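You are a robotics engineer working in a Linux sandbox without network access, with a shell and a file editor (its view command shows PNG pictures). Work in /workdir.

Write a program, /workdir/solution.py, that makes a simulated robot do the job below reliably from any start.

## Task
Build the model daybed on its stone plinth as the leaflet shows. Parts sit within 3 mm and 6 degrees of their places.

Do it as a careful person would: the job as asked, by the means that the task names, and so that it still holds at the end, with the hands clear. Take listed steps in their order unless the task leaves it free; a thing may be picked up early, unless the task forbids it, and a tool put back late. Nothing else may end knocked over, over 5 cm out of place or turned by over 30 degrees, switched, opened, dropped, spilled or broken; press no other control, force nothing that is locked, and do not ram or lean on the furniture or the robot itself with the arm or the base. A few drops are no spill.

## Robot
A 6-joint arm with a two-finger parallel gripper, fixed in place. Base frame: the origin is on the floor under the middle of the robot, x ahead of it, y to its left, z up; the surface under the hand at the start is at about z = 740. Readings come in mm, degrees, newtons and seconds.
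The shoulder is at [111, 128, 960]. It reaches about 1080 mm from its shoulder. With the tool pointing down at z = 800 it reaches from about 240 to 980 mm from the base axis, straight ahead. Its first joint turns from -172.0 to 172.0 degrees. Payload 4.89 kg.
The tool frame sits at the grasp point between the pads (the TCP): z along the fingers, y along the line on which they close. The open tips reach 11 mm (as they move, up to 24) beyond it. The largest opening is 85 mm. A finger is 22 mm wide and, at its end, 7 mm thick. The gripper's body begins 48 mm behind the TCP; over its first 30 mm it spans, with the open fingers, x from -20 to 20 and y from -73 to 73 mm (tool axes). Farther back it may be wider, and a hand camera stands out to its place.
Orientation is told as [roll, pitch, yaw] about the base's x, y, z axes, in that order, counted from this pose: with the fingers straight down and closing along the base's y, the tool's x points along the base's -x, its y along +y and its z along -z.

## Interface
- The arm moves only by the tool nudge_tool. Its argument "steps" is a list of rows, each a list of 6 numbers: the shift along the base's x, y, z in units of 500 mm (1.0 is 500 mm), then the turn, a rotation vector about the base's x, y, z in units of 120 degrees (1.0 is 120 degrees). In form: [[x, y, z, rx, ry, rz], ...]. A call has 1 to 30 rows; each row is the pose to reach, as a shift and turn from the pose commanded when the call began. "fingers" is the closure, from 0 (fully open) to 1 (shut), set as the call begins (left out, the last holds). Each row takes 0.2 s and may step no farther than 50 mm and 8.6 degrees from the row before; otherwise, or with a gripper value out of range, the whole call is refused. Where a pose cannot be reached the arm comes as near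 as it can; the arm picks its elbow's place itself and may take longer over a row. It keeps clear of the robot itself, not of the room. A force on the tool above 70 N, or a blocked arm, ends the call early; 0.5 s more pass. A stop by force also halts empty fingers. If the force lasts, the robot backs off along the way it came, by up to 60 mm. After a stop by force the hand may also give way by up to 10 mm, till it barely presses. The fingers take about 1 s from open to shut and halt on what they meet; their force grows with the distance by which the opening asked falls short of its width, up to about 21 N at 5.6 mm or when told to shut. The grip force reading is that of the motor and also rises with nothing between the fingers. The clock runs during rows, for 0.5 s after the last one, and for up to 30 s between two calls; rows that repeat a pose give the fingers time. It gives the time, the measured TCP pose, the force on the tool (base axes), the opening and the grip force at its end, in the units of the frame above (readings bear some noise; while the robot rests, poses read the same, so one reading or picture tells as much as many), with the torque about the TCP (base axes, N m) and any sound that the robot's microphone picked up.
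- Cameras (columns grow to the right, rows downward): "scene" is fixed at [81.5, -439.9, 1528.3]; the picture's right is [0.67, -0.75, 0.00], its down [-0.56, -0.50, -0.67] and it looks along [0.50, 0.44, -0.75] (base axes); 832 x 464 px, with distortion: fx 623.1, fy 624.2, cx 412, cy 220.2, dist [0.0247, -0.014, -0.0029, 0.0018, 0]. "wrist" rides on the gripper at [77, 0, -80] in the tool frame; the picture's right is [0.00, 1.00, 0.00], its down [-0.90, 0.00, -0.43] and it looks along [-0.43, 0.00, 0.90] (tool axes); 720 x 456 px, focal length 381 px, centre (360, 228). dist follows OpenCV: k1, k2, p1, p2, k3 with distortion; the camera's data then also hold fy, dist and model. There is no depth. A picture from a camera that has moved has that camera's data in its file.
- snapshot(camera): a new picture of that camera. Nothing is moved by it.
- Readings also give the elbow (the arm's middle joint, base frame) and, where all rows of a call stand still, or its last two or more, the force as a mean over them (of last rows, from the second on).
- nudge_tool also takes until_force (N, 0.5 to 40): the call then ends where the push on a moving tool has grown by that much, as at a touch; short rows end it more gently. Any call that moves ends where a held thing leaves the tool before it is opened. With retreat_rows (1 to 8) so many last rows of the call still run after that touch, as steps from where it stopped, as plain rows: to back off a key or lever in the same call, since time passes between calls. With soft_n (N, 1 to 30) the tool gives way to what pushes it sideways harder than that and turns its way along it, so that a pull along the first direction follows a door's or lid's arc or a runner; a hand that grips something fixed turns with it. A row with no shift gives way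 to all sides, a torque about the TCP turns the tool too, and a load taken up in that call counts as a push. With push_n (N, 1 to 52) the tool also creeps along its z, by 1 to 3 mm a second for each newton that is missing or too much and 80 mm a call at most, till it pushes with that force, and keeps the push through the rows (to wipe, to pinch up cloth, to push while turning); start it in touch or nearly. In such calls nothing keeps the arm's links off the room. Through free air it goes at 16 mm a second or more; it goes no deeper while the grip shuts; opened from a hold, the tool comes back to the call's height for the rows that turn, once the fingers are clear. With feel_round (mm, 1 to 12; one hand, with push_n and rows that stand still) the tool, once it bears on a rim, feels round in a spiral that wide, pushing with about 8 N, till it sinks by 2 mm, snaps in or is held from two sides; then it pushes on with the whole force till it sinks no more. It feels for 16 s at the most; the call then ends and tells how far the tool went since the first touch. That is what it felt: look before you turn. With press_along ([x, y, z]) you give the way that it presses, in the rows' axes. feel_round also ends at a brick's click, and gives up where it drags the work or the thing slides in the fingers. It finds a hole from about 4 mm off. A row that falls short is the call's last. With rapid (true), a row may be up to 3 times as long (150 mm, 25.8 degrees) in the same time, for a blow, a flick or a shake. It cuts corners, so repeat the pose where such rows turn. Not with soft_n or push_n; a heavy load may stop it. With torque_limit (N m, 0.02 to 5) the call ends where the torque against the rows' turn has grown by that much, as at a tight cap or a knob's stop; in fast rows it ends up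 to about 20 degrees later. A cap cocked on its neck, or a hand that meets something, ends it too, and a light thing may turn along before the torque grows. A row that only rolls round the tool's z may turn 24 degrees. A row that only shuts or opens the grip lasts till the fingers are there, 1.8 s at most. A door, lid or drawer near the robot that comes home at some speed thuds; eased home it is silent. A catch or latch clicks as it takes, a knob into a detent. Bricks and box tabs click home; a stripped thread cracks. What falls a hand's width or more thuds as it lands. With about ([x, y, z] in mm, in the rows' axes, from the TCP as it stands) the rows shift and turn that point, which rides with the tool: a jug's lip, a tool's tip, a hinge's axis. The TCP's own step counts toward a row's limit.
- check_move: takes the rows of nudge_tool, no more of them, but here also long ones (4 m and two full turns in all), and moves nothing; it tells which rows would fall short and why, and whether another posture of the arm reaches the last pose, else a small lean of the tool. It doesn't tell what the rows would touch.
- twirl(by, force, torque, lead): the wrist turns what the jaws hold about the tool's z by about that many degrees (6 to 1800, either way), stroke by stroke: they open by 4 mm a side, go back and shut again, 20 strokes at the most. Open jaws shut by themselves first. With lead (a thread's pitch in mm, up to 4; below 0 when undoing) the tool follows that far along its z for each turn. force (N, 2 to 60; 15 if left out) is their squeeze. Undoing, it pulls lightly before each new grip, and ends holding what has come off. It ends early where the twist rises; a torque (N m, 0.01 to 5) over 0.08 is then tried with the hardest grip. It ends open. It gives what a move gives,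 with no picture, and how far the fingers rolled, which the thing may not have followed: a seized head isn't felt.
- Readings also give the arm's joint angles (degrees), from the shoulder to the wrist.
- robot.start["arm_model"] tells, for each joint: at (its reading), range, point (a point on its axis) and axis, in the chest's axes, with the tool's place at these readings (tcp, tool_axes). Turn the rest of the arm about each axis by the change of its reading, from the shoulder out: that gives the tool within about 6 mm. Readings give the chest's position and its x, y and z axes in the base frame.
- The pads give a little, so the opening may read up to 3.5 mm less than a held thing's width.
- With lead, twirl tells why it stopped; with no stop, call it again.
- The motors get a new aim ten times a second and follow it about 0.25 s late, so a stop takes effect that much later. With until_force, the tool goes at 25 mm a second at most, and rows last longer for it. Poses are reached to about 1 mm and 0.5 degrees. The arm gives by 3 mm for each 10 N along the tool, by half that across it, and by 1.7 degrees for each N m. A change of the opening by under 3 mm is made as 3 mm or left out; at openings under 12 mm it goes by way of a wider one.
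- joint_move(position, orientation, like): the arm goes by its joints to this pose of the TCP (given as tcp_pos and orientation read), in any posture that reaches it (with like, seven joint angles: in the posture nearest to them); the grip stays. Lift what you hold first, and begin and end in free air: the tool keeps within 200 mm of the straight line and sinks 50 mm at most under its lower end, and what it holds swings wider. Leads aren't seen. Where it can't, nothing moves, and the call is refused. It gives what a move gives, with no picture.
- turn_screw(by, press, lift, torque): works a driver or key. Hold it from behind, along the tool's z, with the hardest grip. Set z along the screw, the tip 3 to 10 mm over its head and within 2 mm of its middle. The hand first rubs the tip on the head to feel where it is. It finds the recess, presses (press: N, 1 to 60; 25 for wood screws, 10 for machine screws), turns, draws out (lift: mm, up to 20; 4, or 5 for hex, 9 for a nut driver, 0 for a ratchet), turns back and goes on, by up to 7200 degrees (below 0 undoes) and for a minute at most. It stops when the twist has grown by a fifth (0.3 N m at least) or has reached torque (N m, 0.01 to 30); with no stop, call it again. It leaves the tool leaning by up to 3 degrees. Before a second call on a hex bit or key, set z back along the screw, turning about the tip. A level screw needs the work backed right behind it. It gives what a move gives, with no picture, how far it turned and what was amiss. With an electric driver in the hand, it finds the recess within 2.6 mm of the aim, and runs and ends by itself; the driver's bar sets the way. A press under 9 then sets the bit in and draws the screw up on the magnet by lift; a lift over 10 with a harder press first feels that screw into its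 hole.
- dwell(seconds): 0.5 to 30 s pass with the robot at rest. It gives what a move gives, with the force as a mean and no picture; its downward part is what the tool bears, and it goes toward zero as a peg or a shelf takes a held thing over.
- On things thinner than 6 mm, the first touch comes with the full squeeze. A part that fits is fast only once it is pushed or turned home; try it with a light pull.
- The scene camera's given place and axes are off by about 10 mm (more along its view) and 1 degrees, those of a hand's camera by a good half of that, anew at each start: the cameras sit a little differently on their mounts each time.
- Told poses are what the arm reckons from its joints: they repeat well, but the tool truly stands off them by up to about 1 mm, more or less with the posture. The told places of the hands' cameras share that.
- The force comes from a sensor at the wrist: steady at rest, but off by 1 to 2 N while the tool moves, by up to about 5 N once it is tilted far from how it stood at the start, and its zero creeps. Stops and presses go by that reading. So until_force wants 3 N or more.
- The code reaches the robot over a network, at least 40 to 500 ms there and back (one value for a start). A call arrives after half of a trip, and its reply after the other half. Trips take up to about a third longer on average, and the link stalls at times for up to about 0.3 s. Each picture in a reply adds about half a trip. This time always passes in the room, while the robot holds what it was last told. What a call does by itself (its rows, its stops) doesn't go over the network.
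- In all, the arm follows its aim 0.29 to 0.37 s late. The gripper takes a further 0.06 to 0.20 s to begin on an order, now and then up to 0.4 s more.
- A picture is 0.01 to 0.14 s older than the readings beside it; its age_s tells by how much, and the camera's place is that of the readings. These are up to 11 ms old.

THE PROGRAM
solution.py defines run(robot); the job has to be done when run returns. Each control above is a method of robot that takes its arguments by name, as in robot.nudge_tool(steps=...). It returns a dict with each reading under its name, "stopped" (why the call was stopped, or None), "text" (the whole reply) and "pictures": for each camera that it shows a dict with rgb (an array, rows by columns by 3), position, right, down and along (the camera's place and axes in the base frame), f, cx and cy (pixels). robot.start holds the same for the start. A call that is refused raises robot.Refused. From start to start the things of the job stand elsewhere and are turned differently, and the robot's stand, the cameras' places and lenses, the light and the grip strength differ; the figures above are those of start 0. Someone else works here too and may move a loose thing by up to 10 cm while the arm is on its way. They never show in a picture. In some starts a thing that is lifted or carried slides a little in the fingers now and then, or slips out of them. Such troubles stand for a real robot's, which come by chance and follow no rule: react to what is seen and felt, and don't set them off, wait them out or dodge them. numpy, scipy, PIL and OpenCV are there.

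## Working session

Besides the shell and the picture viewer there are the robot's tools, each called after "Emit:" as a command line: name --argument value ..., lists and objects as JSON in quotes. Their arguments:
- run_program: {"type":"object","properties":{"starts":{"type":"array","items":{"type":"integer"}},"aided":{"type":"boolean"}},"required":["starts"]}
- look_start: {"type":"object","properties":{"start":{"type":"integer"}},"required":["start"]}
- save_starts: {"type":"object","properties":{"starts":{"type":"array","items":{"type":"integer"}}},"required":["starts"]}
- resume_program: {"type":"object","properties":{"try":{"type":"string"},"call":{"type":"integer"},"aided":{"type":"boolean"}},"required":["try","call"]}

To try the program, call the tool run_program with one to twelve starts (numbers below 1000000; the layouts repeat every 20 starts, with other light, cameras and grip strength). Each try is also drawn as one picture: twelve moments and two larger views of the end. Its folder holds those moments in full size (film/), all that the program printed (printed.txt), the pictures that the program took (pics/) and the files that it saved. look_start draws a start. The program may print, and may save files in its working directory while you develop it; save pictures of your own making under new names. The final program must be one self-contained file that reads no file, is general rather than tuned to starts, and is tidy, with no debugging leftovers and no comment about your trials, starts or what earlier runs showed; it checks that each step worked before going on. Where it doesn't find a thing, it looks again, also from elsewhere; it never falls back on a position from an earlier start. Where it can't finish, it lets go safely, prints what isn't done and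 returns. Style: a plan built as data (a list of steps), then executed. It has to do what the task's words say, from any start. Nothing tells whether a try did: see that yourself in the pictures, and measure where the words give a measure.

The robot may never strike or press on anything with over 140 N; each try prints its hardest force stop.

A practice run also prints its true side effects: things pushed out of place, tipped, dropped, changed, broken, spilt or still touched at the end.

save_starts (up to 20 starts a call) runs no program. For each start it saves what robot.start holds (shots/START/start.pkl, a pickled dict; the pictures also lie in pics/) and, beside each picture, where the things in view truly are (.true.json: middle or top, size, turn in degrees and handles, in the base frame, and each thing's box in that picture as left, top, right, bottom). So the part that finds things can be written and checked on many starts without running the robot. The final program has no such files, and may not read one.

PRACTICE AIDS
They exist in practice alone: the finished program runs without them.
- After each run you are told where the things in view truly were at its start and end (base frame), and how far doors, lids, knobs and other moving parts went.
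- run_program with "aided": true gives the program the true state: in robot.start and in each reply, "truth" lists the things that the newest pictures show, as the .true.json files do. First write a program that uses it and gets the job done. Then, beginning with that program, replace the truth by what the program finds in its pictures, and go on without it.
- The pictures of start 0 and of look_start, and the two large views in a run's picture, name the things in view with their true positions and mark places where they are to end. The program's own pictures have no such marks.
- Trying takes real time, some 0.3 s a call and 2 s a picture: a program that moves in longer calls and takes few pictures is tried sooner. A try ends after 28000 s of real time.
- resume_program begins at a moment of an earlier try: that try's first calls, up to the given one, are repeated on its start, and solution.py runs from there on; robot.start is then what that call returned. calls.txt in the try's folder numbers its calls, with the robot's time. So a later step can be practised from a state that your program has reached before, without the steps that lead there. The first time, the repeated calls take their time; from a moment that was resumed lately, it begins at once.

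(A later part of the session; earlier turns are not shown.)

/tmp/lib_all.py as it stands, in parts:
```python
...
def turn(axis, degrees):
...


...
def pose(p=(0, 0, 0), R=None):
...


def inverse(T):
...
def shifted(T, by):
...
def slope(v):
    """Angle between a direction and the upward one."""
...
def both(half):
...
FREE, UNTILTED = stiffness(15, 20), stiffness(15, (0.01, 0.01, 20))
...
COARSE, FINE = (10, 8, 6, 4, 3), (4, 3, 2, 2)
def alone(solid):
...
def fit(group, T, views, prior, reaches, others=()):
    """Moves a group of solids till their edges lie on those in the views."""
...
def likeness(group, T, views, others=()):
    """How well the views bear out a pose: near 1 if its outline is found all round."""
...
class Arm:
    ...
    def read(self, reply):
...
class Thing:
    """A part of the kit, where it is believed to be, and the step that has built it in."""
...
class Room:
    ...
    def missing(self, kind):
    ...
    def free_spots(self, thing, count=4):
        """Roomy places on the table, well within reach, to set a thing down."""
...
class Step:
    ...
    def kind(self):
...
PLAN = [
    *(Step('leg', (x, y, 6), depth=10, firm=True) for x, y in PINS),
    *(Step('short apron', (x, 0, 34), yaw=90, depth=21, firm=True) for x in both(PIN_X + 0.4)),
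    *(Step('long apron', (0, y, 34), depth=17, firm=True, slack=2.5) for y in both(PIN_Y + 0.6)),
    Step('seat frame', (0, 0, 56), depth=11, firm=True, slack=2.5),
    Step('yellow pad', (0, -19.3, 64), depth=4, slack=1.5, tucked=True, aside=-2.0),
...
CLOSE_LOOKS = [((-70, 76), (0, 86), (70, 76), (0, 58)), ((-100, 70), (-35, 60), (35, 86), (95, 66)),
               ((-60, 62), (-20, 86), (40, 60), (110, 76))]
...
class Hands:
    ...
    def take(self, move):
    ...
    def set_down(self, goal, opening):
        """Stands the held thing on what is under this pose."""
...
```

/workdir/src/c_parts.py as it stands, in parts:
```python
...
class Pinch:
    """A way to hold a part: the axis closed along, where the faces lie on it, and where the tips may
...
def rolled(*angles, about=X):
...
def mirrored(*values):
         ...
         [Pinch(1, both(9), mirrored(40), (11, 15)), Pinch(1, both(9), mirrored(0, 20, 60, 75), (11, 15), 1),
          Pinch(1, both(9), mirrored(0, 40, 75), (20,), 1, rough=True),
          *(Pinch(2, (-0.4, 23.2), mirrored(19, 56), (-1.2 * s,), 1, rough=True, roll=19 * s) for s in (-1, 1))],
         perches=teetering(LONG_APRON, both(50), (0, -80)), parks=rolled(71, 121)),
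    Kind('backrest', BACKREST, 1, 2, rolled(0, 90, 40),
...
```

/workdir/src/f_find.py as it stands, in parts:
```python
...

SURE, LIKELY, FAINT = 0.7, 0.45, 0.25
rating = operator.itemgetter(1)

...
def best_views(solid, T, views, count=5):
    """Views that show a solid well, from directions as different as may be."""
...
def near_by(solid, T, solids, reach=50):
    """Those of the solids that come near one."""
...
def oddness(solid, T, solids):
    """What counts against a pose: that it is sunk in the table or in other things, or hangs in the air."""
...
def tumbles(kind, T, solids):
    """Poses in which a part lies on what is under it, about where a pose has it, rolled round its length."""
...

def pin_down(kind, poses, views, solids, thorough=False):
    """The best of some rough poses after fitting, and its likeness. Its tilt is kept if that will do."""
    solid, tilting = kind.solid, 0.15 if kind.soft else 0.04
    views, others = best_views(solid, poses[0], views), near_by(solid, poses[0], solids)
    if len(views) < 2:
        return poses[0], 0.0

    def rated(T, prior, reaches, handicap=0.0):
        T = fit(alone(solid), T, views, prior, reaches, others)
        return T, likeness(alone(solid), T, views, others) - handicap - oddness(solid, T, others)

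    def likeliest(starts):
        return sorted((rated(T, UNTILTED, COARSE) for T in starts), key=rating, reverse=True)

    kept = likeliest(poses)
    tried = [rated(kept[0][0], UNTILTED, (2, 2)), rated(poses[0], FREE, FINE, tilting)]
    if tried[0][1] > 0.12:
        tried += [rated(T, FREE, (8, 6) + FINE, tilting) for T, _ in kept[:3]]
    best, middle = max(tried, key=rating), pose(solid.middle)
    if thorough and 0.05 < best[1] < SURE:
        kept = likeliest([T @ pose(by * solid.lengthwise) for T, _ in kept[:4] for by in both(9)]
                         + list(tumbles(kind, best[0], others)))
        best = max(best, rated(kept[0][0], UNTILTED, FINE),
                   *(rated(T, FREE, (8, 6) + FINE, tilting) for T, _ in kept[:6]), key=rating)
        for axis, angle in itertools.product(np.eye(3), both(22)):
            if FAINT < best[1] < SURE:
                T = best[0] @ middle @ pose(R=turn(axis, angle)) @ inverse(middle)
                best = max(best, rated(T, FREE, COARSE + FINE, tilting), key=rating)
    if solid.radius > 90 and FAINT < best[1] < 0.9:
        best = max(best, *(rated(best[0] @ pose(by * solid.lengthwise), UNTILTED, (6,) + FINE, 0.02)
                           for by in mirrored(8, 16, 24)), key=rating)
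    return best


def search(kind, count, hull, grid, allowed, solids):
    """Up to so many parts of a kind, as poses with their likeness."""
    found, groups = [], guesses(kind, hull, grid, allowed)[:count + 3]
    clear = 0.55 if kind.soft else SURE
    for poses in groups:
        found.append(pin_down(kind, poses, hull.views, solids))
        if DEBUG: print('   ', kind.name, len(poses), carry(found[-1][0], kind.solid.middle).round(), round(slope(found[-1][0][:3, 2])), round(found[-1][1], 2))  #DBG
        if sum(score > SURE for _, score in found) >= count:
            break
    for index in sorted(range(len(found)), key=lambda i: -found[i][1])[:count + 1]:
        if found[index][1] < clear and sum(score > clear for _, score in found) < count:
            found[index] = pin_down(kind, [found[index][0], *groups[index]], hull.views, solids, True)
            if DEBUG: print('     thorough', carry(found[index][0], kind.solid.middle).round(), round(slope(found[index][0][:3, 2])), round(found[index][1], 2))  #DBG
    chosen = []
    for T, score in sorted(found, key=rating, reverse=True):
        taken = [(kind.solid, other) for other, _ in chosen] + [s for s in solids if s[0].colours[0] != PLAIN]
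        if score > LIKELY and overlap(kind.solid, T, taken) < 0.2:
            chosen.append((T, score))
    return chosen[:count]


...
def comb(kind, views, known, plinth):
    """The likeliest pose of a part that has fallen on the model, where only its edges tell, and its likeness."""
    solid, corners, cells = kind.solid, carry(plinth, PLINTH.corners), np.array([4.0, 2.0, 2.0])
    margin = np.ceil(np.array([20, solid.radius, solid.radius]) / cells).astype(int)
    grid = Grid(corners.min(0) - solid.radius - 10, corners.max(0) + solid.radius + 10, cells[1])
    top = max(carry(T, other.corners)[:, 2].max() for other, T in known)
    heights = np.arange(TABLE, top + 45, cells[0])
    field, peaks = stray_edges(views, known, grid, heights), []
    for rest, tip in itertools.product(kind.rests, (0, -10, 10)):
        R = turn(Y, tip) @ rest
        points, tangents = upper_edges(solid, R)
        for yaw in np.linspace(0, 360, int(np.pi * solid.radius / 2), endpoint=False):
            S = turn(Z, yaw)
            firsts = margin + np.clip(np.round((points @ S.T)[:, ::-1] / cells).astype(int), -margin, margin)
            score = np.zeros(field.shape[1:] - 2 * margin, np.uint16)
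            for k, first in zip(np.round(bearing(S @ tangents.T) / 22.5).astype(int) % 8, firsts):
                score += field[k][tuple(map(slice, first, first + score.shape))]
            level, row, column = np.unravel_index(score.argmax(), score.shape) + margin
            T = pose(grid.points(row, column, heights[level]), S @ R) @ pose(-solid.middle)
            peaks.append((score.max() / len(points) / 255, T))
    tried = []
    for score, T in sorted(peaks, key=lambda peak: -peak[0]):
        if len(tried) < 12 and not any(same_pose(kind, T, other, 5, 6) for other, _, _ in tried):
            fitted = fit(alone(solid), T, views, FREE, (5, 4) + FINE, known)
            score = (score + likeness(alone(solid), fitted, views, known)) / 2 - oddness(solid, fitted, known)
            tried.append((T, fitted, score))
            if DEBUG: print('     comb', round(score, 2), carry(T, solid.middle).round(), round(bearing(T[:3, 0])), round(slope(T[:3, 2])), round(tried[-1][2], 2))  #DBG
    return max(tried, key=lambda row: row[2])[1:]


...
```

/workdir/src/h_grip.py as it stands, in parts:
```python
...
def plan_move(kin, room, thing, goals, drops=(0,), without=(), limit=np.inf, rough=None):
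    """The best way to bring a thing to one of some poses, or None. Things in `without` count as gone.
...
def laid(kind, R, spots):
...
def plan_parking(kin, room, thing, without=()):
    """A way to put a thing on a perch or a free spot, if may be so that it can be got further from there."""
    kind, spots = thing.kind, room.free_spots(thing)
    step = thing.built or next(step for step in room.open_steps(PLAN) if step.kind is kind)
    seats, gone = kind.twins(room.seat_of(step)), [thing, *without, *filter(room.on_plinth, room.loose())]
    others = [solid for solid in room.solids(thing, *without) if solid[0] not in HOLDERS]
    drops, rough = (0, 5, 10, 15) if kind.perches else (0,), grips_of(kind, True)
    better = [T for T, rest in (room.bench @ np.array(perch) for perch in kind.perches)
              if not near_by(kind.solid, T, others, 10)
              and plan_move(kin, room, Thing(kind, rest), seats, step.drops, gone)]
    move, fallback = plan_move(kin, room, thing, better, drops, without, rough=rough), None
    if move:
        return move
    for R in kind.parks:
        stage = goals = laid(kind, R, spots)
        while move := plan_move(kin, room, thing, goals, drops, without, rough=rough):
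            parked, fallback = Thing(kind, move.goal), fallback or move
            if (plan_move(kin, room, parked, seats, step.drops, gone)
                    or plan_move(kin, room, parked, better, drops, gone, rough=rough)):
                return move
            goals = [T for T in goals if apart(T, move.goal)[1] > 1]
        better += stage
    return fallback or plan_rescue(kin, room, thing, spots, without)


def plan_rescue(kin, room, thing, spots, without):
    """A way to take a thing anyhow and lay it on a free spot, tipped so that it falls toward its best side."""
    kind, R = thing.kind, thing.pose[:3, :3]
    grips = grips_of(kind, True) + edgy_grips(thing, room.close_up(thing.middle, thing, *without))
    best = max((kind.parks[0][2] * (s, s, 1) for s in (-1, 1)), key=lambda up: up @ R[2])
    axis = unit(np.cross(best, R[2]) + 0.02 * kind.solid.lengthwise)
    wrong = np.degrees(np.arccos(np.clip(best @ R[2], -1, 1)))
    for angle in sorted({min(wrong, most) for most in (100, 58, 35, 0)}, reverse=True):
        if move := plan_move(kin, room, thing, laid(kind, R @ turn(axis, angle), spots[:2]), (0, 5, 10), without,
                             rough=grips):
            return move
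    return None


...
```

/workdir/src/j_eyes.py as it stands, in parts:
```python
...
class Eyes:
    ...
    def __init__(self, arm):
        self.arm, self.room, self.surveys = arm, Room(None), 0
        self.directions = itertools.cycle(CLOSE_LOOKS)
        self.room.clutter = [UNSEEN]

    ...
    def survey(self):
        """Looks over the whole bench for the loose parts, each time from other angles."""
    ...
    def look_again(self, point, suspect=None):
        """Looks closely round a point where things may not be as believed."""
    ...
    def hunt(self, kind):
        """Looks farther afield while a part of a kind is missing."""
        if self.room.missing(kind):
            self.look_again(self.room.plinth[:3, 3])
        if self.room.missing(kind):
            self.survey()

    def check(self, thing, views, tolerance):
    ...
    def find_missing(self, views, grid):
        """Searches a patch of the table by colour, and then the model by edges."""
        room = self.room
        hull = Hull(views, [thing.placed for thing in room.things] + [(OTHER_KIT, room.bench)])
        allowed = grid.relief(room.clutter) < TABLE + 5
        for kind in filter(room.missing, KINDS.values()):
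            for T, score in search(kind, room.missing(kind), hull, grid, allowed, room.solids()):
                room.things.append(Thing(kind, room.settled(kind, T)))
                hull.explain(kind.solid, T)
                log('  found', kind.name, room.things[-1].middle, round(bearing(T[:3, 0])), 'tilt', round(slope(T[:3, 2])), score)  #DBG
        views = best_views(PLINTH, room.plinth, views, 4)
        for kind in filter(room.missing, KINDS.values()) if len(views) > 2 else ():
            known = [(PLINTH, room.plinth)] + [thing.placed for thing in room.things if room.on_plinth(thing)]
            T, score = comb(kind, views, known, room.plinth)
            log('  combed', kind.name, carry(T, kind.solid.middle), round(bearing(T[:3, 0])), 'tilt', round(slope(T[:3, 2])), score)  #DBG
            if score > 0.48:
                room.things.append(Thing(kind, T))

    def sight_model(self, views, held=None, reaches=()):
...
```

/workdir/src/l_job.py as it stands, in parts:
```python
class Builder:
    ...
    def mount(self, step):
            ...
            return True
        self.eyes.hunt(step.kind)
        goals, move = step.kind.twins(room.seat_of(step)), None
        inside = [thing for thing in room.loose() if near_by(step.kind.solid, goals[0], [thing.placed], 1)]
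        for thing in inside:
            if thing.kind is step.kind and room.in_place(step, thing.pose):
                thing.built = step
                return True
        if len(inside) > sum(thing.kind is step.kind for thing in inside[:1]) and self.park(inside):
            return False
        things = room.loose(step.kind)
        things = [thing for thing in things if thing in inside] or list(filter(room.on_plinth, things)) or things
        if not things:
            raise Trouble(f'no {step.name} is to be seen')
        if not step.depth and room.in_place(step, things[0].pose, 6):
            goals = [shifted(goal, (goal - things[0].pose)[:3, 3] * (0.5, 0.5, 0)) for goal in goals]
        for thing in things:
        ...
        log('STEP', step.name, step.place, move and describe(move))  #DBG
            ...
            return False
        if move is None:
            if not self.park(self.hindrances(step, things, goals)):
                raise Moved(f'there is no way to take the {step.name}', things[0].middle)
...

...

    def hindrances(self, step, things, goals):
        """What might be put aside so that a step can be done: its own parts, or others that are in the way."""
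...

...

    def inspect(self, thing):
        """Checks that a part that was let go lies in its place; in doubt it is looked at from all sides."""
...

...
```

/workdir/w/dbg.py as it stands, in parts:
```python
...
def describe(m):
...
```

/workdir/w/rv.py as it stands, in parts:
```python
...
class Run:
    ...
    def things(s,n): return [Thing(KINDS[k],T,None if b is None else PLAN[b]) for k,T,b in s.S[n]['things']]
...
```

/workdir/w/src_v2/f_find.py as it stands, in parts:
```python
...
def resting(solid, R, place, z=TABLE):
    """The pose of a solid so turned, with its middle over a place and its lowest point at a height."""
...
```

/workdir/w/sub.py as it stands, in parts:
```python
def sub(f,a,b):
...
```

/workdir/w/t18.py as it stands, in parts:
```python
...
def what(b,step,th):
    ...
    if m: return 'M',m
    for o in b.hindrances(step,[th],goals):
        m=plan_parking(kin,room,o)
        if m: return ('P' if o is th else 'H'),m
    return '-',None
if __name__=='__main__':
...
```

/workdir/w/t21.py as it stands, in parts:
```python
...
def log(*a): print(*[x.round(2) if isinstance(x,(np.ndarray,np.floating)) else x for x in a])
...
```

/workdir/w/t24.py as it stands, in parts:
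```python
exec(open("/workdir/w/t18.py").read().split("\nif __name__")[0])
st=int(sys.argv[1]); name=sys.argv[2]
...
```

View /workdir/w/a.png

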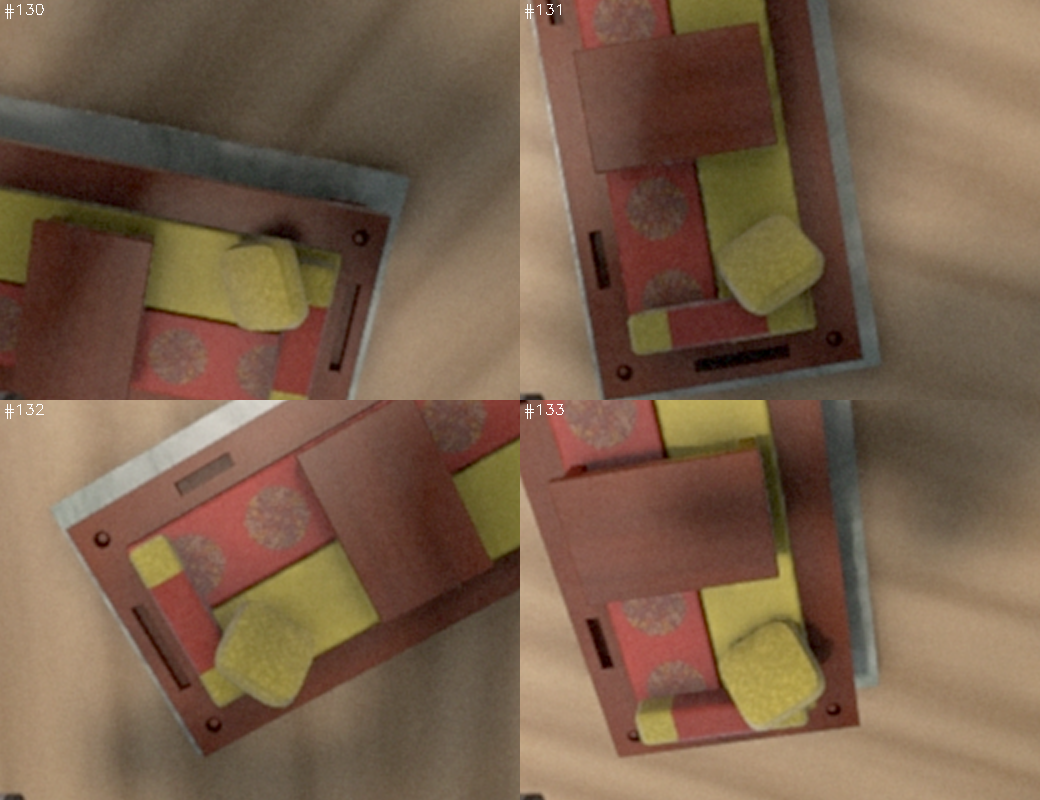

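```bash
cd /workdir && cat > /tmp/e.py <<'E'
exec(open('/workdir/w/sub.py').read())
# A
sub('c_parts.py',"""          Pinch(1, both(9), mirrored(0, 40, 75), (20,), 1, rough=True),
""","""          Pinch(1, both(9), mirrored(0, 40, 75), (20,), 1, rough=True),
          Pinch(1, both(3), mirrored(19, 56), (8, 11), 0.5, rough=True),
""")
sub('c_parts.py',"parks=rolled(71, 121)","parks=rolled(71, 119)")
# B
s=open('/workdir/src/f_find.py').read()
a=s.index('def pin_down'); b=s.index('def search(')
s=s[:a]+'''def pin_down(kind, poses, views, solids, thorough=False):
    """The best of some rough poses after fitting, and its likeness. Its tilt is kept if that will do."""
    solid = kind.solid
    views, others = best_views(solid, poses[0], views), near_by(solid, poses[0], solids)
    if len(views) < 2:
        return poses[0], 0.0

    def rated(T, prior, reaches):
        T = fit(alone(solid), T, views, prior, reaches, others)
        doubt = 0.04 * (prior is FREE) + kind.soft * np.interp(slope(T[:3, 2]), (0, 3, 40, 90), (0, 0.1, 0.12, 0.3))
        return T, likeness(alone(solid), T, views, others) - doubt - oddness(solid, T, others)

    def likeliest(starts):
        return sorted((rated(T, UNTILTED, COARSE) for T in starts), key=rating, reverse=True)

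    kept = likeliest(poses)
    tried = [rated(kept[0][0], UNTILTED, (2, 2)), rated(poses[0], FREE, FINE)]
    if tried[0][1] > 0.12:
        tried += [rated(T, FREE, (8, 6) + FINE) for T, _ in kept[:3]]
    best, middle = max(tried, key=rating), pose(solid.middle)
    if thorough and 0.05 < best[1] < SURE:
        kept = likeliest([T @ pose(by * solid.lengthwise) for T, _ in kept[:4] for by in both(9)]
                         + list(tumbles(kind, best[0], others)))
        best = max(best, rated(kept[0][0], UNTILTED, FINE), *(rated(T, FREE, (8, 6) + FINE) for T, _ in kept[:6]),
                   key=rating)
        for axis, angle in itertools.product(np.eye(3), both(22)):
            if FAINT < best[1] < SURE:
                T = best[0] @ middle @ pose(R=turn(axis, angle)) @ inverse(middle)
                best = max(best, rated(T, FREE, COARSE + FINE), key=rating)
    if solid.radius > 90 and FAINT < best[1] < 0.9:
        best = max(best, *(rated(best[0] @ pose(by * solid.lengthwise), UNTILTED, (6,) + FINE)
                           for by in mirrored(8, 16, 24)), key=rating)
    return best


'''+s[b:]
s=s.replace("itertools.product(kind.rests, (0, -10, 10))","itertools.product(kind.rests, mirrored(0, 14, 28) if kind.soft else mirrored(0, 10))")
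open('/workdir/src/f_find.py','w').write(s)
# C
sub('j_eyes.py',"""        self.directions = itertools.cycle(CLOSE_LOOKS)
""","""        self.directions, self.hunches = itertools.cycle(CLOSE_LOOKS), []
""")
sub('j_eyes.py','''        """Looks farther afield while a part of a kind is missing."""
        if self.room.missing(kind):
            self.look_again(self.room.plinth[:3, 3])
        if self.room.missing(kind):
            self.survey()
''','''        """Looks farther afield while a part of a kind is missing. In the end a faint trace on the model will do."""
        room, self.hunches = self.room, []
        if room.missing(kind):
            self.look_again(room.plinth[:3, 3])
        if room.missing(kind):
            self.survey()
        hunches = [hunch for hunch in self.hunches if hunch[0].kind is kind]
        if room.missing(kind) and hunches:
            room.things.append(max(hunches, key=rating)[0])
''')
sub('j_eyes.py','''            if score > 0.48:
                room.things.append(Thing(kind, T))
''','''            if score > TRACED:
                room.things.append(Thing(kind, T))
            elif score > HINTED:
                self.hunches.append((Thing(kind, T), score))
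''')
sub('f_find.py',"SURE, LIKELY, FAINT = 0.7, 0.45, 0.25\n","# Grades of a pose's likeness, and of what edges alone tell of a part on the model.\nSURE, LIKELY, FAINT = 0.7, 0.45, 0.25\nTRACED, HINTED = 0.48, 0.32\n")
# D
sub('h_grip.py',"    return fallback or plan_rescue(kin, room, thing, spots, without)","    return fallback")
sub('h_grip.py',"def plan_rescue(kin, room, thing, spots, without):","def plan_rescue(kin, room, thing, without=()):")
sub('h_grip.py',"    kind, R = thing.kind, thing.pose[:3, :3]\n","    kind, R, spots = thing.kind, thing.pose[:3, :3], room.free_spots(thing, 3)\n")
sub('h_grip.py',"""        if move := plan_move(kin, room, thing, laid(kind, R @ turn(axis, angle), spots[:2]), (0, 5, 10), without,
                             rough=grips):
""","""        goals = laid(kind, R @ turn(axis, angle), spots)
        if move := plan_move(kin, room, thing, goals, (0, 5, 10), without, rough=grips):
""")
s=open('/workdir/src/l_job.py').read()
a=s.index('    def hindrances'); b=s.index('    def inspect')
s=s[:a]+'''    def parkings(self, things):
        """Moves that put one of some things aside, the better first."""
        for planner in (plan_parking, plan_rescue):
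            moves = [planner(self.arm.kin, self.room, thing) for thing in things]
            yield from sorted(filter(None, moves), key=lambda move: move.cost)

    def remedies(self, step, things, goals):
        """Moves that might help a step on: one of its own parts laid better, or another put out of the way."""
        room, kin, later = self.room, self.arm.kin, PLAN[PLAN.index(step) + 1:]
        places = [thing.placed for thing in things] + [(step.kind.solid, goals[0])]
        others = [other for other in room.things if other not in things and other.built in (None, *later)
                  and near_by(*other.placed, places, 70)]
        ideal = [Thing(step.kind, resting(step.kind.solid, turn(Z, yaw), spot))
                 for spot in room.free_spots(things[0], 1) for yaw in (0, 120)]
        if any(plan_move(kin, room, thing, goals, step.drops, things) for thing in ideal):
            yield from self.parkings(things)
        yield from self.parkings([other for other in others
                                  if any(plan_move(kin, room, thing, goals, step.drops, [other]) for thing in things)])
        yield from self.parkings([other for other in others if any(
            plan_parking(kin, room, thing, [other]) and not plan_parking(kin, room, thing) for thing in things)])
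        for other in sorted(others, key=lambda other: -later.index(other.built) if other.built else -len(later)):
            yield from self.parkings([other])

    def park(self, moves):
        """Does the first of some moves that put a thing aside. False if there is none."""
        move = next(moves, None)
        if move:
            log('  park', move.thing.kind.name, describe(move))  #DBG
            self.hands.take(move)
            self.hands.set_down(shifted(move.goal, move.drop * Z), move.leave_gap)
            self.eyes.look_again(move.thing.middle)
        return bool(move)

'''+s[b:]
s=s.replace("self.park(inside)","self.park(self.parkings(inside))").replace("self.park(self.hindrances(step, things, goals))","self.park(self.remedies(step, things, goals))")
open('/workdir/src/l_job.py','w').write(s)
s=open('/workdir/w/t18.py').read()
a=s.index("    for o in b.hindrances"); b=s.index("    return '-',None")
s=s[:a]+"    for m in b.remedies(step,[th],goals): return ('P' if m.thing is th else 'H'),m\n"+s[b:]
open('/workdir/w/t18.py','w').write(s)
E
python3 /tmp/e.py; python3 w/t24.py 5 "long apron" 180 | cut -c1-70; python3 w/t21.py 023_start1 133 | grep -E "combed|^[0-9]"; python3 w/t21.py 023_start5 69 | grep -E "bolster|^[0-9]"
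```

```text
180 0 ['P 7.9 w6 ->119', 'P 3.8 w5 ->71e', 'P 2.9 w24 ->50 perch', 'M'
180 60 ['P 7.9 w6 ->119', 'P 11.5 w24 ->119', 'P 11.5 w24 ->119', 'P 1
180 120 ['P 7.9 w6 ->119', 'P 11.5 w24 ->119', 'P 11.5 w24 ->119', 'P 
  combed cushion [644.68 190.71 832.42] 52 tilt 8 0.42
  check bolster [ 511.42 -136.71  747.25] [ 0.09  0.27 -0.48 -0.    0.    0.51] 0.64
2.9 sTraceback (most recent call last):
  File "/workdir/w/t21.py", line 10, in <module>
    t0=time.time(); e.take_stock(views,around(c,210,3.0),sus); print(round(time.time()-t0,1),'s')
                    ~~~~~~~~~~~~^^^^^^^^^^^^^^^^^^^^^^^^^^^^^
  File "/tmp/lib_all.py", line 1882, in take_stock
    self.find_missing(views, grid)
    ~~~~~~~~~~~~~~~~~^^^^^^^^^^^^^
  File "/tmp/lib_all.py", line 1903, in find_missing
    self.hunches.append((Thing(kind, T), score))
    ^^^^^^^^^^^^
AttributeError: 'Eyes' object has no attribute 'hunches'
```

```bash
cd /workdir && ls && ls src w | head -100 && wc -l src/*.py && cat build.sh final.sh
```

```text
build.sh
final.sh
pics
runs
shots
solution.py
src
start0
w
src:
a_head.py
b_solid.py
c_parts.py
d_vision.py
e_arm.py
f_find.py
g_room.py
h_grip.py
i_plan.py
j_eyes.py
k_hands.py
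l_job.py

w:
a.png
all.txt
b.png
base.py
c.png
c1.py
cal0.py
chaos.py
d.png
dbg.py
det.py
dev.py
e1.py
e2.py
e3.py
e4.py
exp_head.py
frameT.pkl
geo.py
lg.sh
m0.png
m1.png
m2.png
m3.png
m4.png
mont.py
pl.py
res.py
rv.py
src_v1
src_v2
sub.py
t.py
t1.py
t10.py
t11.py
t12.py
t13.py
t14.py
t15.py
t16.py
t17.py
t18.py
t19.py
t2.py
t20.py
t21.py
t22.py
t23.py
t24.py
t3.py
t4.py
t5.py
t6.py
t7.py
t8.py
t9.py
    93 src/a_head.py
   139 src/b_solid.py
   205 src/c_parts.py
   314 src/d_vision.py
   151 src/e_arm.py
   388 src/f_find.py
   126 src/g_room.py
   235 src/h_grip.py
    55 src/i_plan.py
   225 src/j_eyes.py
   272 src/k_hands.py
   152 src/l_job.py
  2355 total
#!/bin/sh
# build.sh [extra files appended]
cd /workdir; cat src/*.py "$@" > solution.py; python3 -c "import ast;ast.parse(open('solution.py').read())"
#!/bin/sh
cd /workdir; cat src/*.py | grep -v '#DBG' > solution.py
python3 - <<'P'
import re,ast
s=open('/workdir/solution.py').read()
s=re.sub(r'\n{4,}','\n\n\n',s).rstrip()+'\n'
ast.parse(s); open('/workdir/solution.py','w').write(s)
P
```

```bash
cd /workdir && cat src/a_head.py src/b_solid.py src/c_parts.py
```

```text
"""Builds the model daybed on its plinth, step by step as the leaflet shows.

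Every part has a solid model. The hand camera is calibrated on the plinth, the parts are found by
fitting their models to pictures, and each grip and path is checked against what stands around.
Lengths are in mm, angles in degrees, and a pose is a 4 x 4 matrix.
"""
import functools
import itertools
import operator
from dataclasses import dataclass, replace

import cv2
import numpy as np
from scipy import ndimage
from scipy.spatial import ConvexHull
from scipy.spatial.transform import Rotation

TABLE = 740.0
X, Y, Z = np.eye(3)
DOWN = np.diag([-1.0, 1.0, -1.0])


# ---------------------------------------------------------------- poses

def unit(v):
    v = np.asarray(v, float)
    return v / np.maximum(np.linalg.norm(v, axis=-1, keepdims=True), 1e-12)


def turn(axis, degrees):
    return rotation(np.asarray(axis, float) * np.radians(degrees))


def rotation(vector):
    return cv2.Rodrigues(np.asarray(vector, float))[0]


def rotation_vector(R):
    return Rotation.from_matrix(R).as_rotvec()


def pose(p=(0, 0, 0), R=None):
    T = np.eye(4)
    T[:3, 3] = p
    if R is not None:
        T[:3, :3] = R
    return T


def inverse(T):
    return pose(-T[:3, :3].T @ T[:3, 3], T[:3, :3].T)


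def carry(T, points):
    return points @ T[:3, :3].T + T[:3, 3]


def shifted(T, by):
    return pose(T[:3, 3] + by, T[:3, :3])


def stepped(T, step):
    """T after a shift and a turn (radians) about its own origin, both in the outer frame."""
    return pose(T[:3, 3] + step[:3], rotation(step[3:]) @ T[:3, :3])


def step_between(A, B):
    return np.r_[B[:3, 3] - A[:3, 3], rotation_vector(B[:3, :3] @ A[:3, :3].T)]


def apart(A, B):
    """Distance and angle between two poses."""
    cosine = (np.trace(B[:3, :3] @ A[:3, :3].T) - 1) / 2
    return np.linalg.norm(B[:3, 3] - A[:3, 3]), np.degrees(np.arccos(np.clip(cosine, -1, 1)))


def bearing(v):
    return np.degrees(np.arctan2(v[1], v[0]))


def heading(degrees):
    return np.array([np.cos(np.radians(degrees)), np.sin(np.radians(degrees)), 0.0])


def wrapped(degrees):
    return (degrees + 180) % 360 - 180


def slope(v):
    """Angle between a direction and the upward one."""
    return np.degrees(np.arccos(np.clip(v[2], -1, 1)))


# ---------------------------------------------------------------- solids

WOOD, CLOTH, YELLOW, STONE, PLAIN = range(5)


class Piece:
    """A convex piece of a solid. On a rounded one only the outline counts as an edge."""

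    def __init__(self, corners, colour=WOOD, rounded=False):
        corners = np.array(corners, float)
        hull = ConvexHull(corners)
        _, first, face = np.unique(np.round(hull.equations, 4) + 0.0, axis=0, return_index=True,
                                   return_inverse=True)
        face = face.ravel()
        self.normals, self.offsets = hull.equations[first, :3], -hull.equations[first, 3]
        self.corners, self.colour, self.rounded = corners[hull.vertices], colour, rounded
        self.triangles = corners[hull.simplices]
        self.edges = []
        for i, (triangle, neighbours) in enumerate(zip(hull.simplices, hull.neighbors)):
            for k, j in enumerate(neighbours):
                if i < j and face[i] != face[j]:
                    bend = self.normals[face[i]] @ self.normals[face[j]]
                    self.edges.append((*corners[np.delete(triangle, k)], rounded and bend > 0.5))


def box(x, y, z, **more):
    return Piece(list(itertools.product(x, y, z)), **more)


def both(half):
    return -half, half


def stack(*levels, **more):
    """The hull of flat outlines, each given with its height."""
    return Piece([(x, y, z) for outline, z in levels for x, y in outline], **more)


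def oblong(hx, hy, x=0.0, y=0.0):
    return [(x - hx, y - hy), (x + hx, y - hy), (x + hx, y + hy), (x - hx, y + hy)]


def circle(radius, x=0.0, y=0.0, sides=12):
    return [(x, y) + radius * heading(a)[:2] for a in (np.arange(sides) + 0.5) * 360 / sides]


def soft_oblong(hx, hy, radius, sides=3):
    return [np.array([sx * (hx - radius), sy * (hy - radius)]) + radius * heading(a)[:2] * (sx, sy)
            for sx in (-1, 1) for sy in (-1, 1) for a in np.linspace(0, 90, sides + 1)]


def rim(outline, z):
    return np.array([(x, y, z) for x, y in outline])


def along(a, b, spacing):
    n = max(1, int(round(np.linalg.norm(b - a) / spacing)))
    return a + (b - a) * ((np.arange(n) + 0.5) / n)[:, None]


class Solid:
    """A union of convex pieces, with the rims of its holes. Edges under `sunk` are not looked for."""

    def __init__(self, pieces, rims=(), spacing=2.0, sunk=-1.0):
        self.pieces, self.rims, self.spacing, self.sunk = pieces, rims, spacing, sunk
        self.normals = np.vstack([p.normals for p in pieces]).astype(np.float32)
        self.offsets = np.concatenate([p.offsets for p in pieces]).astype(np.float32)
        self.starts = np.cumsum([0] + [len(p.offsets) for p in pieces[:-1]])
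        self.colours = np.array([p.colour for p in pieces])
        self.corners = np.vstack([p.corners for p in pieces])
        self.low, self.high = self.corners.min(0), self.corners.max(0)
        self.middle = (self.low + self.high) / 2
        self.radius = np.linalg.norm(self.corners - self.middle, axis=1).max()
        self.lengthwise = np.eye(3)[np.argmax(self.high - self.low)]
        self.made = {}

    def distance(self, points):
        """Signed distance from the solid; short of the true one off its corners."""
        heights = self.normals @ points.T.astype(np.float32) - self.offsets[:, None]
        ends = [*self.starts[1:], len(heights)]
        return np.min([heights[a:b].max(0) for a, b in zip(self.starts, ends)], axis=0)

    def hits(self, points, eye, through=False):
        """For each piece and point: does the piece lie between the point and the eye?"""
        height = self.normals @ points.T.astype(np.float32)
        room = self.offsets[:, None] - (0.0 if through else 0.08) - height
        rate = (self.normals @ eye.astype(np.float32))[:, None] - height
        t = room / np.where(np.abs(rate) < 1e-6, 1e-6, rate)
        inward = rate < -1e-6
        entry, leave = np.where(inward, t, -np.inf), np.where(inward, np.inf, t)
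        ends = [*self.starts[1:], len(t)]
        entry = np.array([entry[a:b].max(0) for a, b in zip(self.starts, ends)])
        leave = np.array([leave[a:b].min(0) for a, b in zip(self.starts, ends)])
        return (entry < leave) & (entry < 1) & (through | (leave > 0.002))

    def edge_samples(self):
        """Points on the true edges, their directions, and which are rounded or rims."""
        if 'edges' not in self.made:
            rows = [(p, unit(b - a), soft, False) for piece in self.pieces
                    for a, b, soft in piece.edges for p in along(a, b, self.spacing) if p[2] > self.sunk]
            points, tangents = (np.array([r[i] for r in rows]) for i in (0, 1))
            u = unit(np.cross(tangents, (0.31, 0.57, 0.76)))
            v = np.cross(tangents, u)
            ring = [self.distance(points + 0.3 * (np.cos(a) * u + np.sin(a) * v)) < 0
                    for a in np.arange(72) * np.pi / 36 + 0.013]
            filled = np.sum(ring, axis=0)
            _, first = np.unique(np.round(points / (0.6 * self.spacing)), axis=0, return_index=True)
            rows = [rows[i] for i in sorted(first) if filled[i] < 66 and abs(filled[i] - 36) > 1]
            rows += [(p, unit(b - a), False, True) for loop in self.rims
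                     for a, b in zip(loop, np.roll(loop, 1, axis=0))
                     for p in along(a, b, min(self.spacing, 1.5))]
            self.made['edges'] = tuple(np.array(column) for column in zip(*rows))
        return self.made['edges']

    def skin(self, spacing):
        """Points spread over the surface."""
        if spacing not in self.made:
            points = []
            for piece in self.pieces:
                for a, b, c in piece.triangles:
                    longest = max(np.linalg.norm(e) for e in (b - a, c - a, c - b))
                    n = int(2 * longest / spacing) + 1
                    i, j = np.nonzero(np.add.outer(np.arange(n + 1), np.arange(n + 1)) <= n)
                    points.append(a + np.outer(i / n, b - a) + np.outer(j / n, c - a))
            points = np.vstack(points)
            points = points[self.distance(points) > -0.5]
            points = points[np.argsort(-np.linalg.norm(points - self.middle, axis=1))]
            _, first = np.unique(np.floor(points / spacing + 0.37), axis=0, return_index=True)
            self.made[spacing] = points[first]
        return self.made[spacing]


def resting(solid, R, place, z=TABLE):
    """The pose of a solid so turned, with its middle over a place and its lowest point at a height."""
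    corners = solid.corners @ R.T
    middle = (corners.min(0) + corners.max(0)) / 2
    return pose((place[0] - middle[0], place[1] - middle[1], z - corners[:, 2].min()), R)


# ---------------------------------------------------------------- the kit

PIN_X, PIN_Y = 104.0, 45.0
PINS = [(x, y) for x in both(PIN_X) for y in both(PIN_Y)]


def tenon(hx, hy, x=0.0):
    return stack((oblong(hx - 1, hy - 1, x), 0), (oblong(hx, hy, x), 1.5), (oblong(hx, hy, x), 10))


def valance(half, arcs, top):
    """The scalloped board under an apron."""
    span = 2 * half / arcs
    pieces = [box(both(half), both(3), (3.6, top))]
    for x in np.linspace(-half, half, arcs + 1):
        ends = [(np.clip(x + dx, -half, half), z) for dx, z in ((0, 0), (-0.3 * span, 3.6), (0.3 * span, 3.6))]
        pieces.append(Piece([(px, y, z) for px, z in ends for y in both(3)]))
    return pieces


def padded(hx, hy, height, colour, x=0.0, bevel=1.2):
    def outline(inset):
        return [p + (x, 0) for p in soft_oblong(hx - inset, hy - inset, 1.5, 1)]
    return stack((outline(bevel), 0), (outline(0), bevel), (outline(0), height - bevel),
                 (outline(bevel), height), colour=colour, rounded=True)


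PLINTH = Solid([box(both(130), both(70), (0, 16), colour=STONE)],
               [rim(oblong(5.5, 5.5, x, y), 16) for x, y in PINS], spacing=3.0, sunk=15)
PLINTH_SPACE = Solid([box(both(130), both(70), (0, 200), colour=PLAIN)])
LEG = Solid([tenon(5, 5),
             stack((oblong(9, 9), 10), (oblong(9, 9), 14), (oblong(7, 7), 17)),
             stack((oblong(7, 7), 17), (oblong(9, 9), 27), (oblong(9, 9), 40)),
             stack((circle(3.05), 40), (circle(3.05), 58), (circle(1.5), 61), rounded=True)], spacing=1.0)
SHORT_APRON = Solid([box(both(54), both(9), (12, 17)), box(both(35.5), both(9), (17, 22)),
                     *valance(35, 3, 12)],
                    [rim(circle(3.6, x), z) for x in both(PIN_Y) for z in (12, 17)], spacing=1.5)
LONG_APRON = Solid([box(both(113), both(9), (17, 22)), *valance(94, 5, 17)],
                   [rim(circle(3.6, x), z) for x in both(PIN_X) for z in (17, 22)])
FRAME = Solid([box(both(115), (s * 38, s * 56), (0, 12)) for s in (-1, 1)]
              + [box((s * 97, s * 115), both(38), (0, 12)) for s in (-1, 1)]
              + [box((x - 7, x + 7), both(38), (0, 8)) for x in (-62, 0, 62)],
              [rim(circle(3.6, x, y), 12) for x, y in PINS]
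              + [rim(oblong(12.5, 3, x, 47), 12) for x in both(55)]
              + [rim(oblong(3, 20.5, x, -5), 12) for x in both(106)], spacing=3.0)
RED_PAD, YELLOW_PAD = (Solid([padded(96.5, 18.5, 12, colour)], spacing=3.0) for colour in (CLOTH, YELLOW))
BOLSTER = Solid([stack(*[(outline, z) for z in (0, 14.5)], colour=colour, rounded=True) for outline, colour in (
    (oblong(19.6, 7.6), CLOTH),
    *(([(s * x, y) for x, y in soft_oblong(34.5, 7.6, 3, 2) if x > 0] + [(s * 19.6, y) for y in both(7.6)], YELLOW)
      for s in (-1, 1)))],
    [rim([(x, y) for y in both(7)], 14.5) for x in both(19.6)], spacing=1.5)
CUSHION = Solid([stack(*[(soft_oblong(half, half, 8.2), z) for half, z in ((16, 0), (17.4, 7), (16.5, 13.3))],
                       colour=YELLOW, rounded=True)], spacing=1.5)
LOW_TABLE = Solid([box(both(35), both(23), (20, 24)), box(both(33), both(21), (14, 20))]
                  + [stack((oblong(3, 3, x, y), 0), (oblong(3, 3, x, y), 14))
                     for x in both(30) for y in both(18)], spacing=1.5)
BACKREST = Solid([box(both(110), both(4), (10, 39)), box(both(52), both(4), (39, 45)),
                  tenon(12, 2.5, -55), tenon(12, 2.5, 55)])
ARMREST = Solid([box(both(47), both(4), (10, 27)), box((-20, 47), both(4), (27, 36)), tenon(20, 2.5)],
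                spacing=1.5)


# The bench: fixed holders, told from the middle of the backrest's one, with y toward the leaflet.
HOLDERS = [Solid([box(both(85), both(12), (0, 12), colour=PLAIN)], sunk=11),
           Solid([box(both(114), (-120, -40), (0, 3), colour=PLAIN)]
                 + [box((s * 100, s * 114), (-120, -40), (0, 22), colour=PLAIN) for s in (-1, 1)], sunk=11),
           Solid([box((170, 279), (-55, 25), (0, 3), colour=PLAIN)]
                 + [box((x, x + 14), (-55, 25), (0, 22), colour=PLAIN) for x in (170, 265)], sunk=11),
           Solid([box((169, 201), (-302, -118), (0, 12), colour=PLAIN)],
                 [rim(oblong(5.75, 5.75, 185, y), 12) for y in (-282, -234, -186, -138)], sunk=11),
           Solid([box((236, 308), (-284, -216), (0, 12), colour=PLAIN)], sunk=11)]
# How parts stand in their holders, and the racks' outer top edges, with x pointing away from the rack.
RACKED = {'backrest': [pose((0, 0, 2))], 'armrest': [pose((x, -250, 2), turn(Z, 90)) for x in (249, 295)],
          'long apron': [pose((0, y, 5)) for y in (-55, -105)]}
LEDGES = [pose((x, y, 22), turn(Z, yaw))
          for x, y, yaw in ((-114, -80, 180), (114, -80, 0), (170, -15, 180), (279, -15, 0))]
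# The parts of another kit stand to the right: a rack of posts, a roof and a base.
OTHER_KIT = Solid([box((450, 590), (-314, -234), (0, 12), colour=PLAIN),
                   box((461, 579), (-307, -241), (0, 160), colour=PLAIN),
                   stack(*[([(520, -92) + radius * heading(a)[:2] for a in range(0, 360, 60)], z)
                           for radius, z in ((98, 0), (98, 14), (12, 70))], colour=PLAIN),
                   box((615, 860), (-340, -100), (0, 60), colour=PLAIN)])
WALLS = Solid([box((-700, -467), (-1200, 500), (0, 1500), colour=PLAIN),
               box((-700, 1500), (255, 500), (0, 1500), colour=PLAIN)])
BENCH = rim([(-455, -600), (600, -600), (600, 240), (-455, 240)], 0)
# A leaflet leans on its stand; it is told from the middle of its lower edge.
LEAFLET = Solid([stack((oblong(214, 104, 0, 98), 0), (oblong(214, 28, 0, 174), 268), colour=PLAIN)])


@dataclass(eq=False)
class Pinch:
    """A way to hold a part: the axis closed along, where the faces lie on it, and where the tips may
    be on the other two. These axes may be turned about x by a `roll`. A `rough` pinch only serves to
    set the part down better."""
    axis: int
    faces: tuple
    spots: tuple
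    heights: tuple
    cost: float = 0.0
    rough: bool = False
    roll: float = 0.0


@dataclass(eq=False)
class Kind:
    """A kind of part: how many there are, its turns that look alike, and how it may lie and be held.

    The rounder its edges, the greater the `doubt` in what a picture shows of it between the fingers;
    a `rail` shows only its edge there, and a `soft` part has no sharp outline at all. What can't be stood up in one go has `perches`: pairs of poses on
    the bench. Let go in the first, it tips into the second, in which it can be taken properly. `parks`
    are the ways to leave it on the bare table, the best first.
    """
    name: str
    solid: Solid
    count: int
    alike: int
    rests: list
    pinches: list
    doubt: float = 0.02
    rail: bool = False
    soft: bool = False
    perches: list = ()
    parks: list = (np.eye(3),)

    def flips(self, T):
        """A pose, and the one end for end if that is easily taken for it."""
        return [T, T @ pose(R=turn(Z, 180))] if self.alike == 1 else [T]

    def twins(self, T):
        return [T @ pose(R=turn(Z, 360 * i / self.alike)) for i in range(self.alike)]

    def nearest(self, T, other):
        """That twin of a pose which is turned most like another pose."""
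        return min(self.twins(T), key=lambda twin: apart(twin, other)[1])


def rolled(*angles, about=X):
    return [turn(about, angle) for angle in angles]


def mirrored(*values):
    return sorted({s * value for value in values for s in (-1, 1)})


def propped(height, *places):
    """Perches of a rail that lies aslant on a ledge, its foot outward; it touches at this height and place."""
    flat = np.array([-Y, Z, -X]).T
    return [[ledge @ pose(R=turn(Y, angle)) @ pose(4 * Z, flat @ turn(Z, face)) @ pose((-x, 0, -z))
             for angle, z in ((30, height), (50, 30.5))] for ledge in LEDGES for face in (0, 180) for x in places]


def teetering(apron, rolls, *places):
    """Perches of an apron that lies across its rack, rolled on to one edge of its top board."""
    top = Solid(apron.pieces[:1])
    return [[resting(top, turn(Z, yaw) @ R, place, 22) for R in rolled(roll, 0)]
            for roll in rolls for yaw in (0, 180) for place in places]


PAD_PINCHES = [Pinch(1, both(18.5), mirrored(30), (2, 5.5, 7.5)),
               Pinch(1, both(18.5), mirrored(0, 50, 70), (5.5, 7.5), 1)]
KINDS = {kind.name: kind for kind in (
    Kind('seat frame', FRAME, 1, 1, rolled(0),
         [Pinch(0, both(7), mirrored(0), (1.8, 3.5)), Pinch(0, both(7), mirrored(15), (1.8, 3.5), 1)]),
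    Kind('red pad', RED_PAD, 1, 2, rolled(0), PAD_PINCHES, doubt=0.6),
    Kind('yellow pad', YELLOW_PAD, 1, 2, rolled(0), PAD_PINCHES, doubt=0.6),
    Kind('long apron', LONG_APRON, 2, 2, rolled(0, 71, 180),
         [Pinch(1, both(9), mirrored(40), (11, 15)), Pinch(1, both(9), mirrored(0, 20, 60, 75), (11, 15), 1),
          Pinch(1, both(9), mirrored(0, 40, 75), (20,), 1, rough=True),
          Pinch(1, both(3), mirrored(19, 56), (8, 11), 0.5, rough=True),
          *(Pinch(2, (-0.4, 23.2), mirrored(19, 56), (-1.2 * s,), 1, rough=True, roll=19 * s) for s in (-1, 1))],
         perches=teetering(LONG_APRON, both(50), (0, -80)), parks=rolled(71, 119)),
    Kind('backrest', BACKREST, 1, 2, rolled(0, 90, 40),
         [Pinch(1, both(4), mirrored(45), (24, 29)), Pinch(1, both(4), mirrored(0, 60), (24, 29), 1),
          Pinch(2, (10, 45), mirrored(0, 25), mirrored(1, 2.5), rough=True),
          Pinch(2, (10, 39), mirrored(82, 100), mirrored(1, 2.5), 1, rough=True)],
         rail=True, perches=propped(30, -20, 20), parks=rolled(90)),
    Kind('low table', LOW_TABLE, 1, 2, rolled(0, 90, 180),
         [Pinch(1, both(23), mirrored(0, 15), (12, 16)), Pinch(0, both(35), mirrored(0, 10), (12, 16), 0.2),
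          Pinch(0, both(35), range(-18, 19, 6), (12, 16, 20), 1, rough=True),
          Pinch(0, both(33), range(-18, 19, 6), (8, 11, 14, 17), 1, rough=True)],
         parks=rolled(0, 90, 180)),
    Kind('short apron', SHORT_APRON, 2, 2, rolled(0, 63, 90, 180),
         [Pinch(1, both(9), mirrored(0, 10, 22), (9, 12, 15)),
          Pinch(0, both(35.25), range(-14, 15, 2), range(-6, 34, 2), 1, rough=True)],
         perches=teetering(SHORT_APRON, mirrored(0, 30, 50), (224.5, -15)), parks=rolled(0, 90, 180)),
    Kind('armrest', ARMREST, 2, 1, rolled(0, 90, -90, 40, -40),
         [Pinch(1, both(4), (0, 10, 20, 33), (16, 24, 28, 30)), Pinch(1, both(4), (-35, -20), (16, 20), 0.5),
          Pinch(2, (10, 36), (33, 37), mirrored(1, 2.5), rough=True),
          Pinch(2, (10, 27), (-33, -37), mirrored(1, 2.5), 0.5, rough=True),
          Pinch(0, (-20, 47), range(-8, 9, 2), range(30, 45, 2), 1, rough=True)],
         rail=True, perches=propped(27, -23), parks=rolled(90, -90)),
    Kind('bolster', BOLSTER, 2, 2, rolled(0),
         [Pinch(1, both(8), mirrored(0, 12, 24), (3, 6)), Pinch(0, both(35), mirrored(0), (3, 6), 0.5),
          Pinch(1, both(8), mirrored(0, 12, 24, 36), (6, 9, 11), 1, rough=True),
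          Pinch(0, both(35), mirrored(0, 6), (6, 9, 11), 1, rough=True)],
         soft=True),
    Kind('cushion', CUSHION, 2, 4, rolled(0),
         [Pinch(axis, both(17.85), mirrored(0, 5), (3, 5)) for axis in (0, 1)]
         + [Pinch(axis, both(17.85), mirrored(0, 5, 10), (5, 7, 8.5, 10), 1, rough=True) for axis in (0, 1)],
         soft=True),
    Kind('leg', LEG, 4, 4, rolled(0, 55, 90, about=Y),
         [Pinch(axis, both(9), mirrored(0, 4, 8), (19, 24, 29, 33)) for axis in (0, 1)],
         parks=rolled(0, 90, about=Y)))}
```

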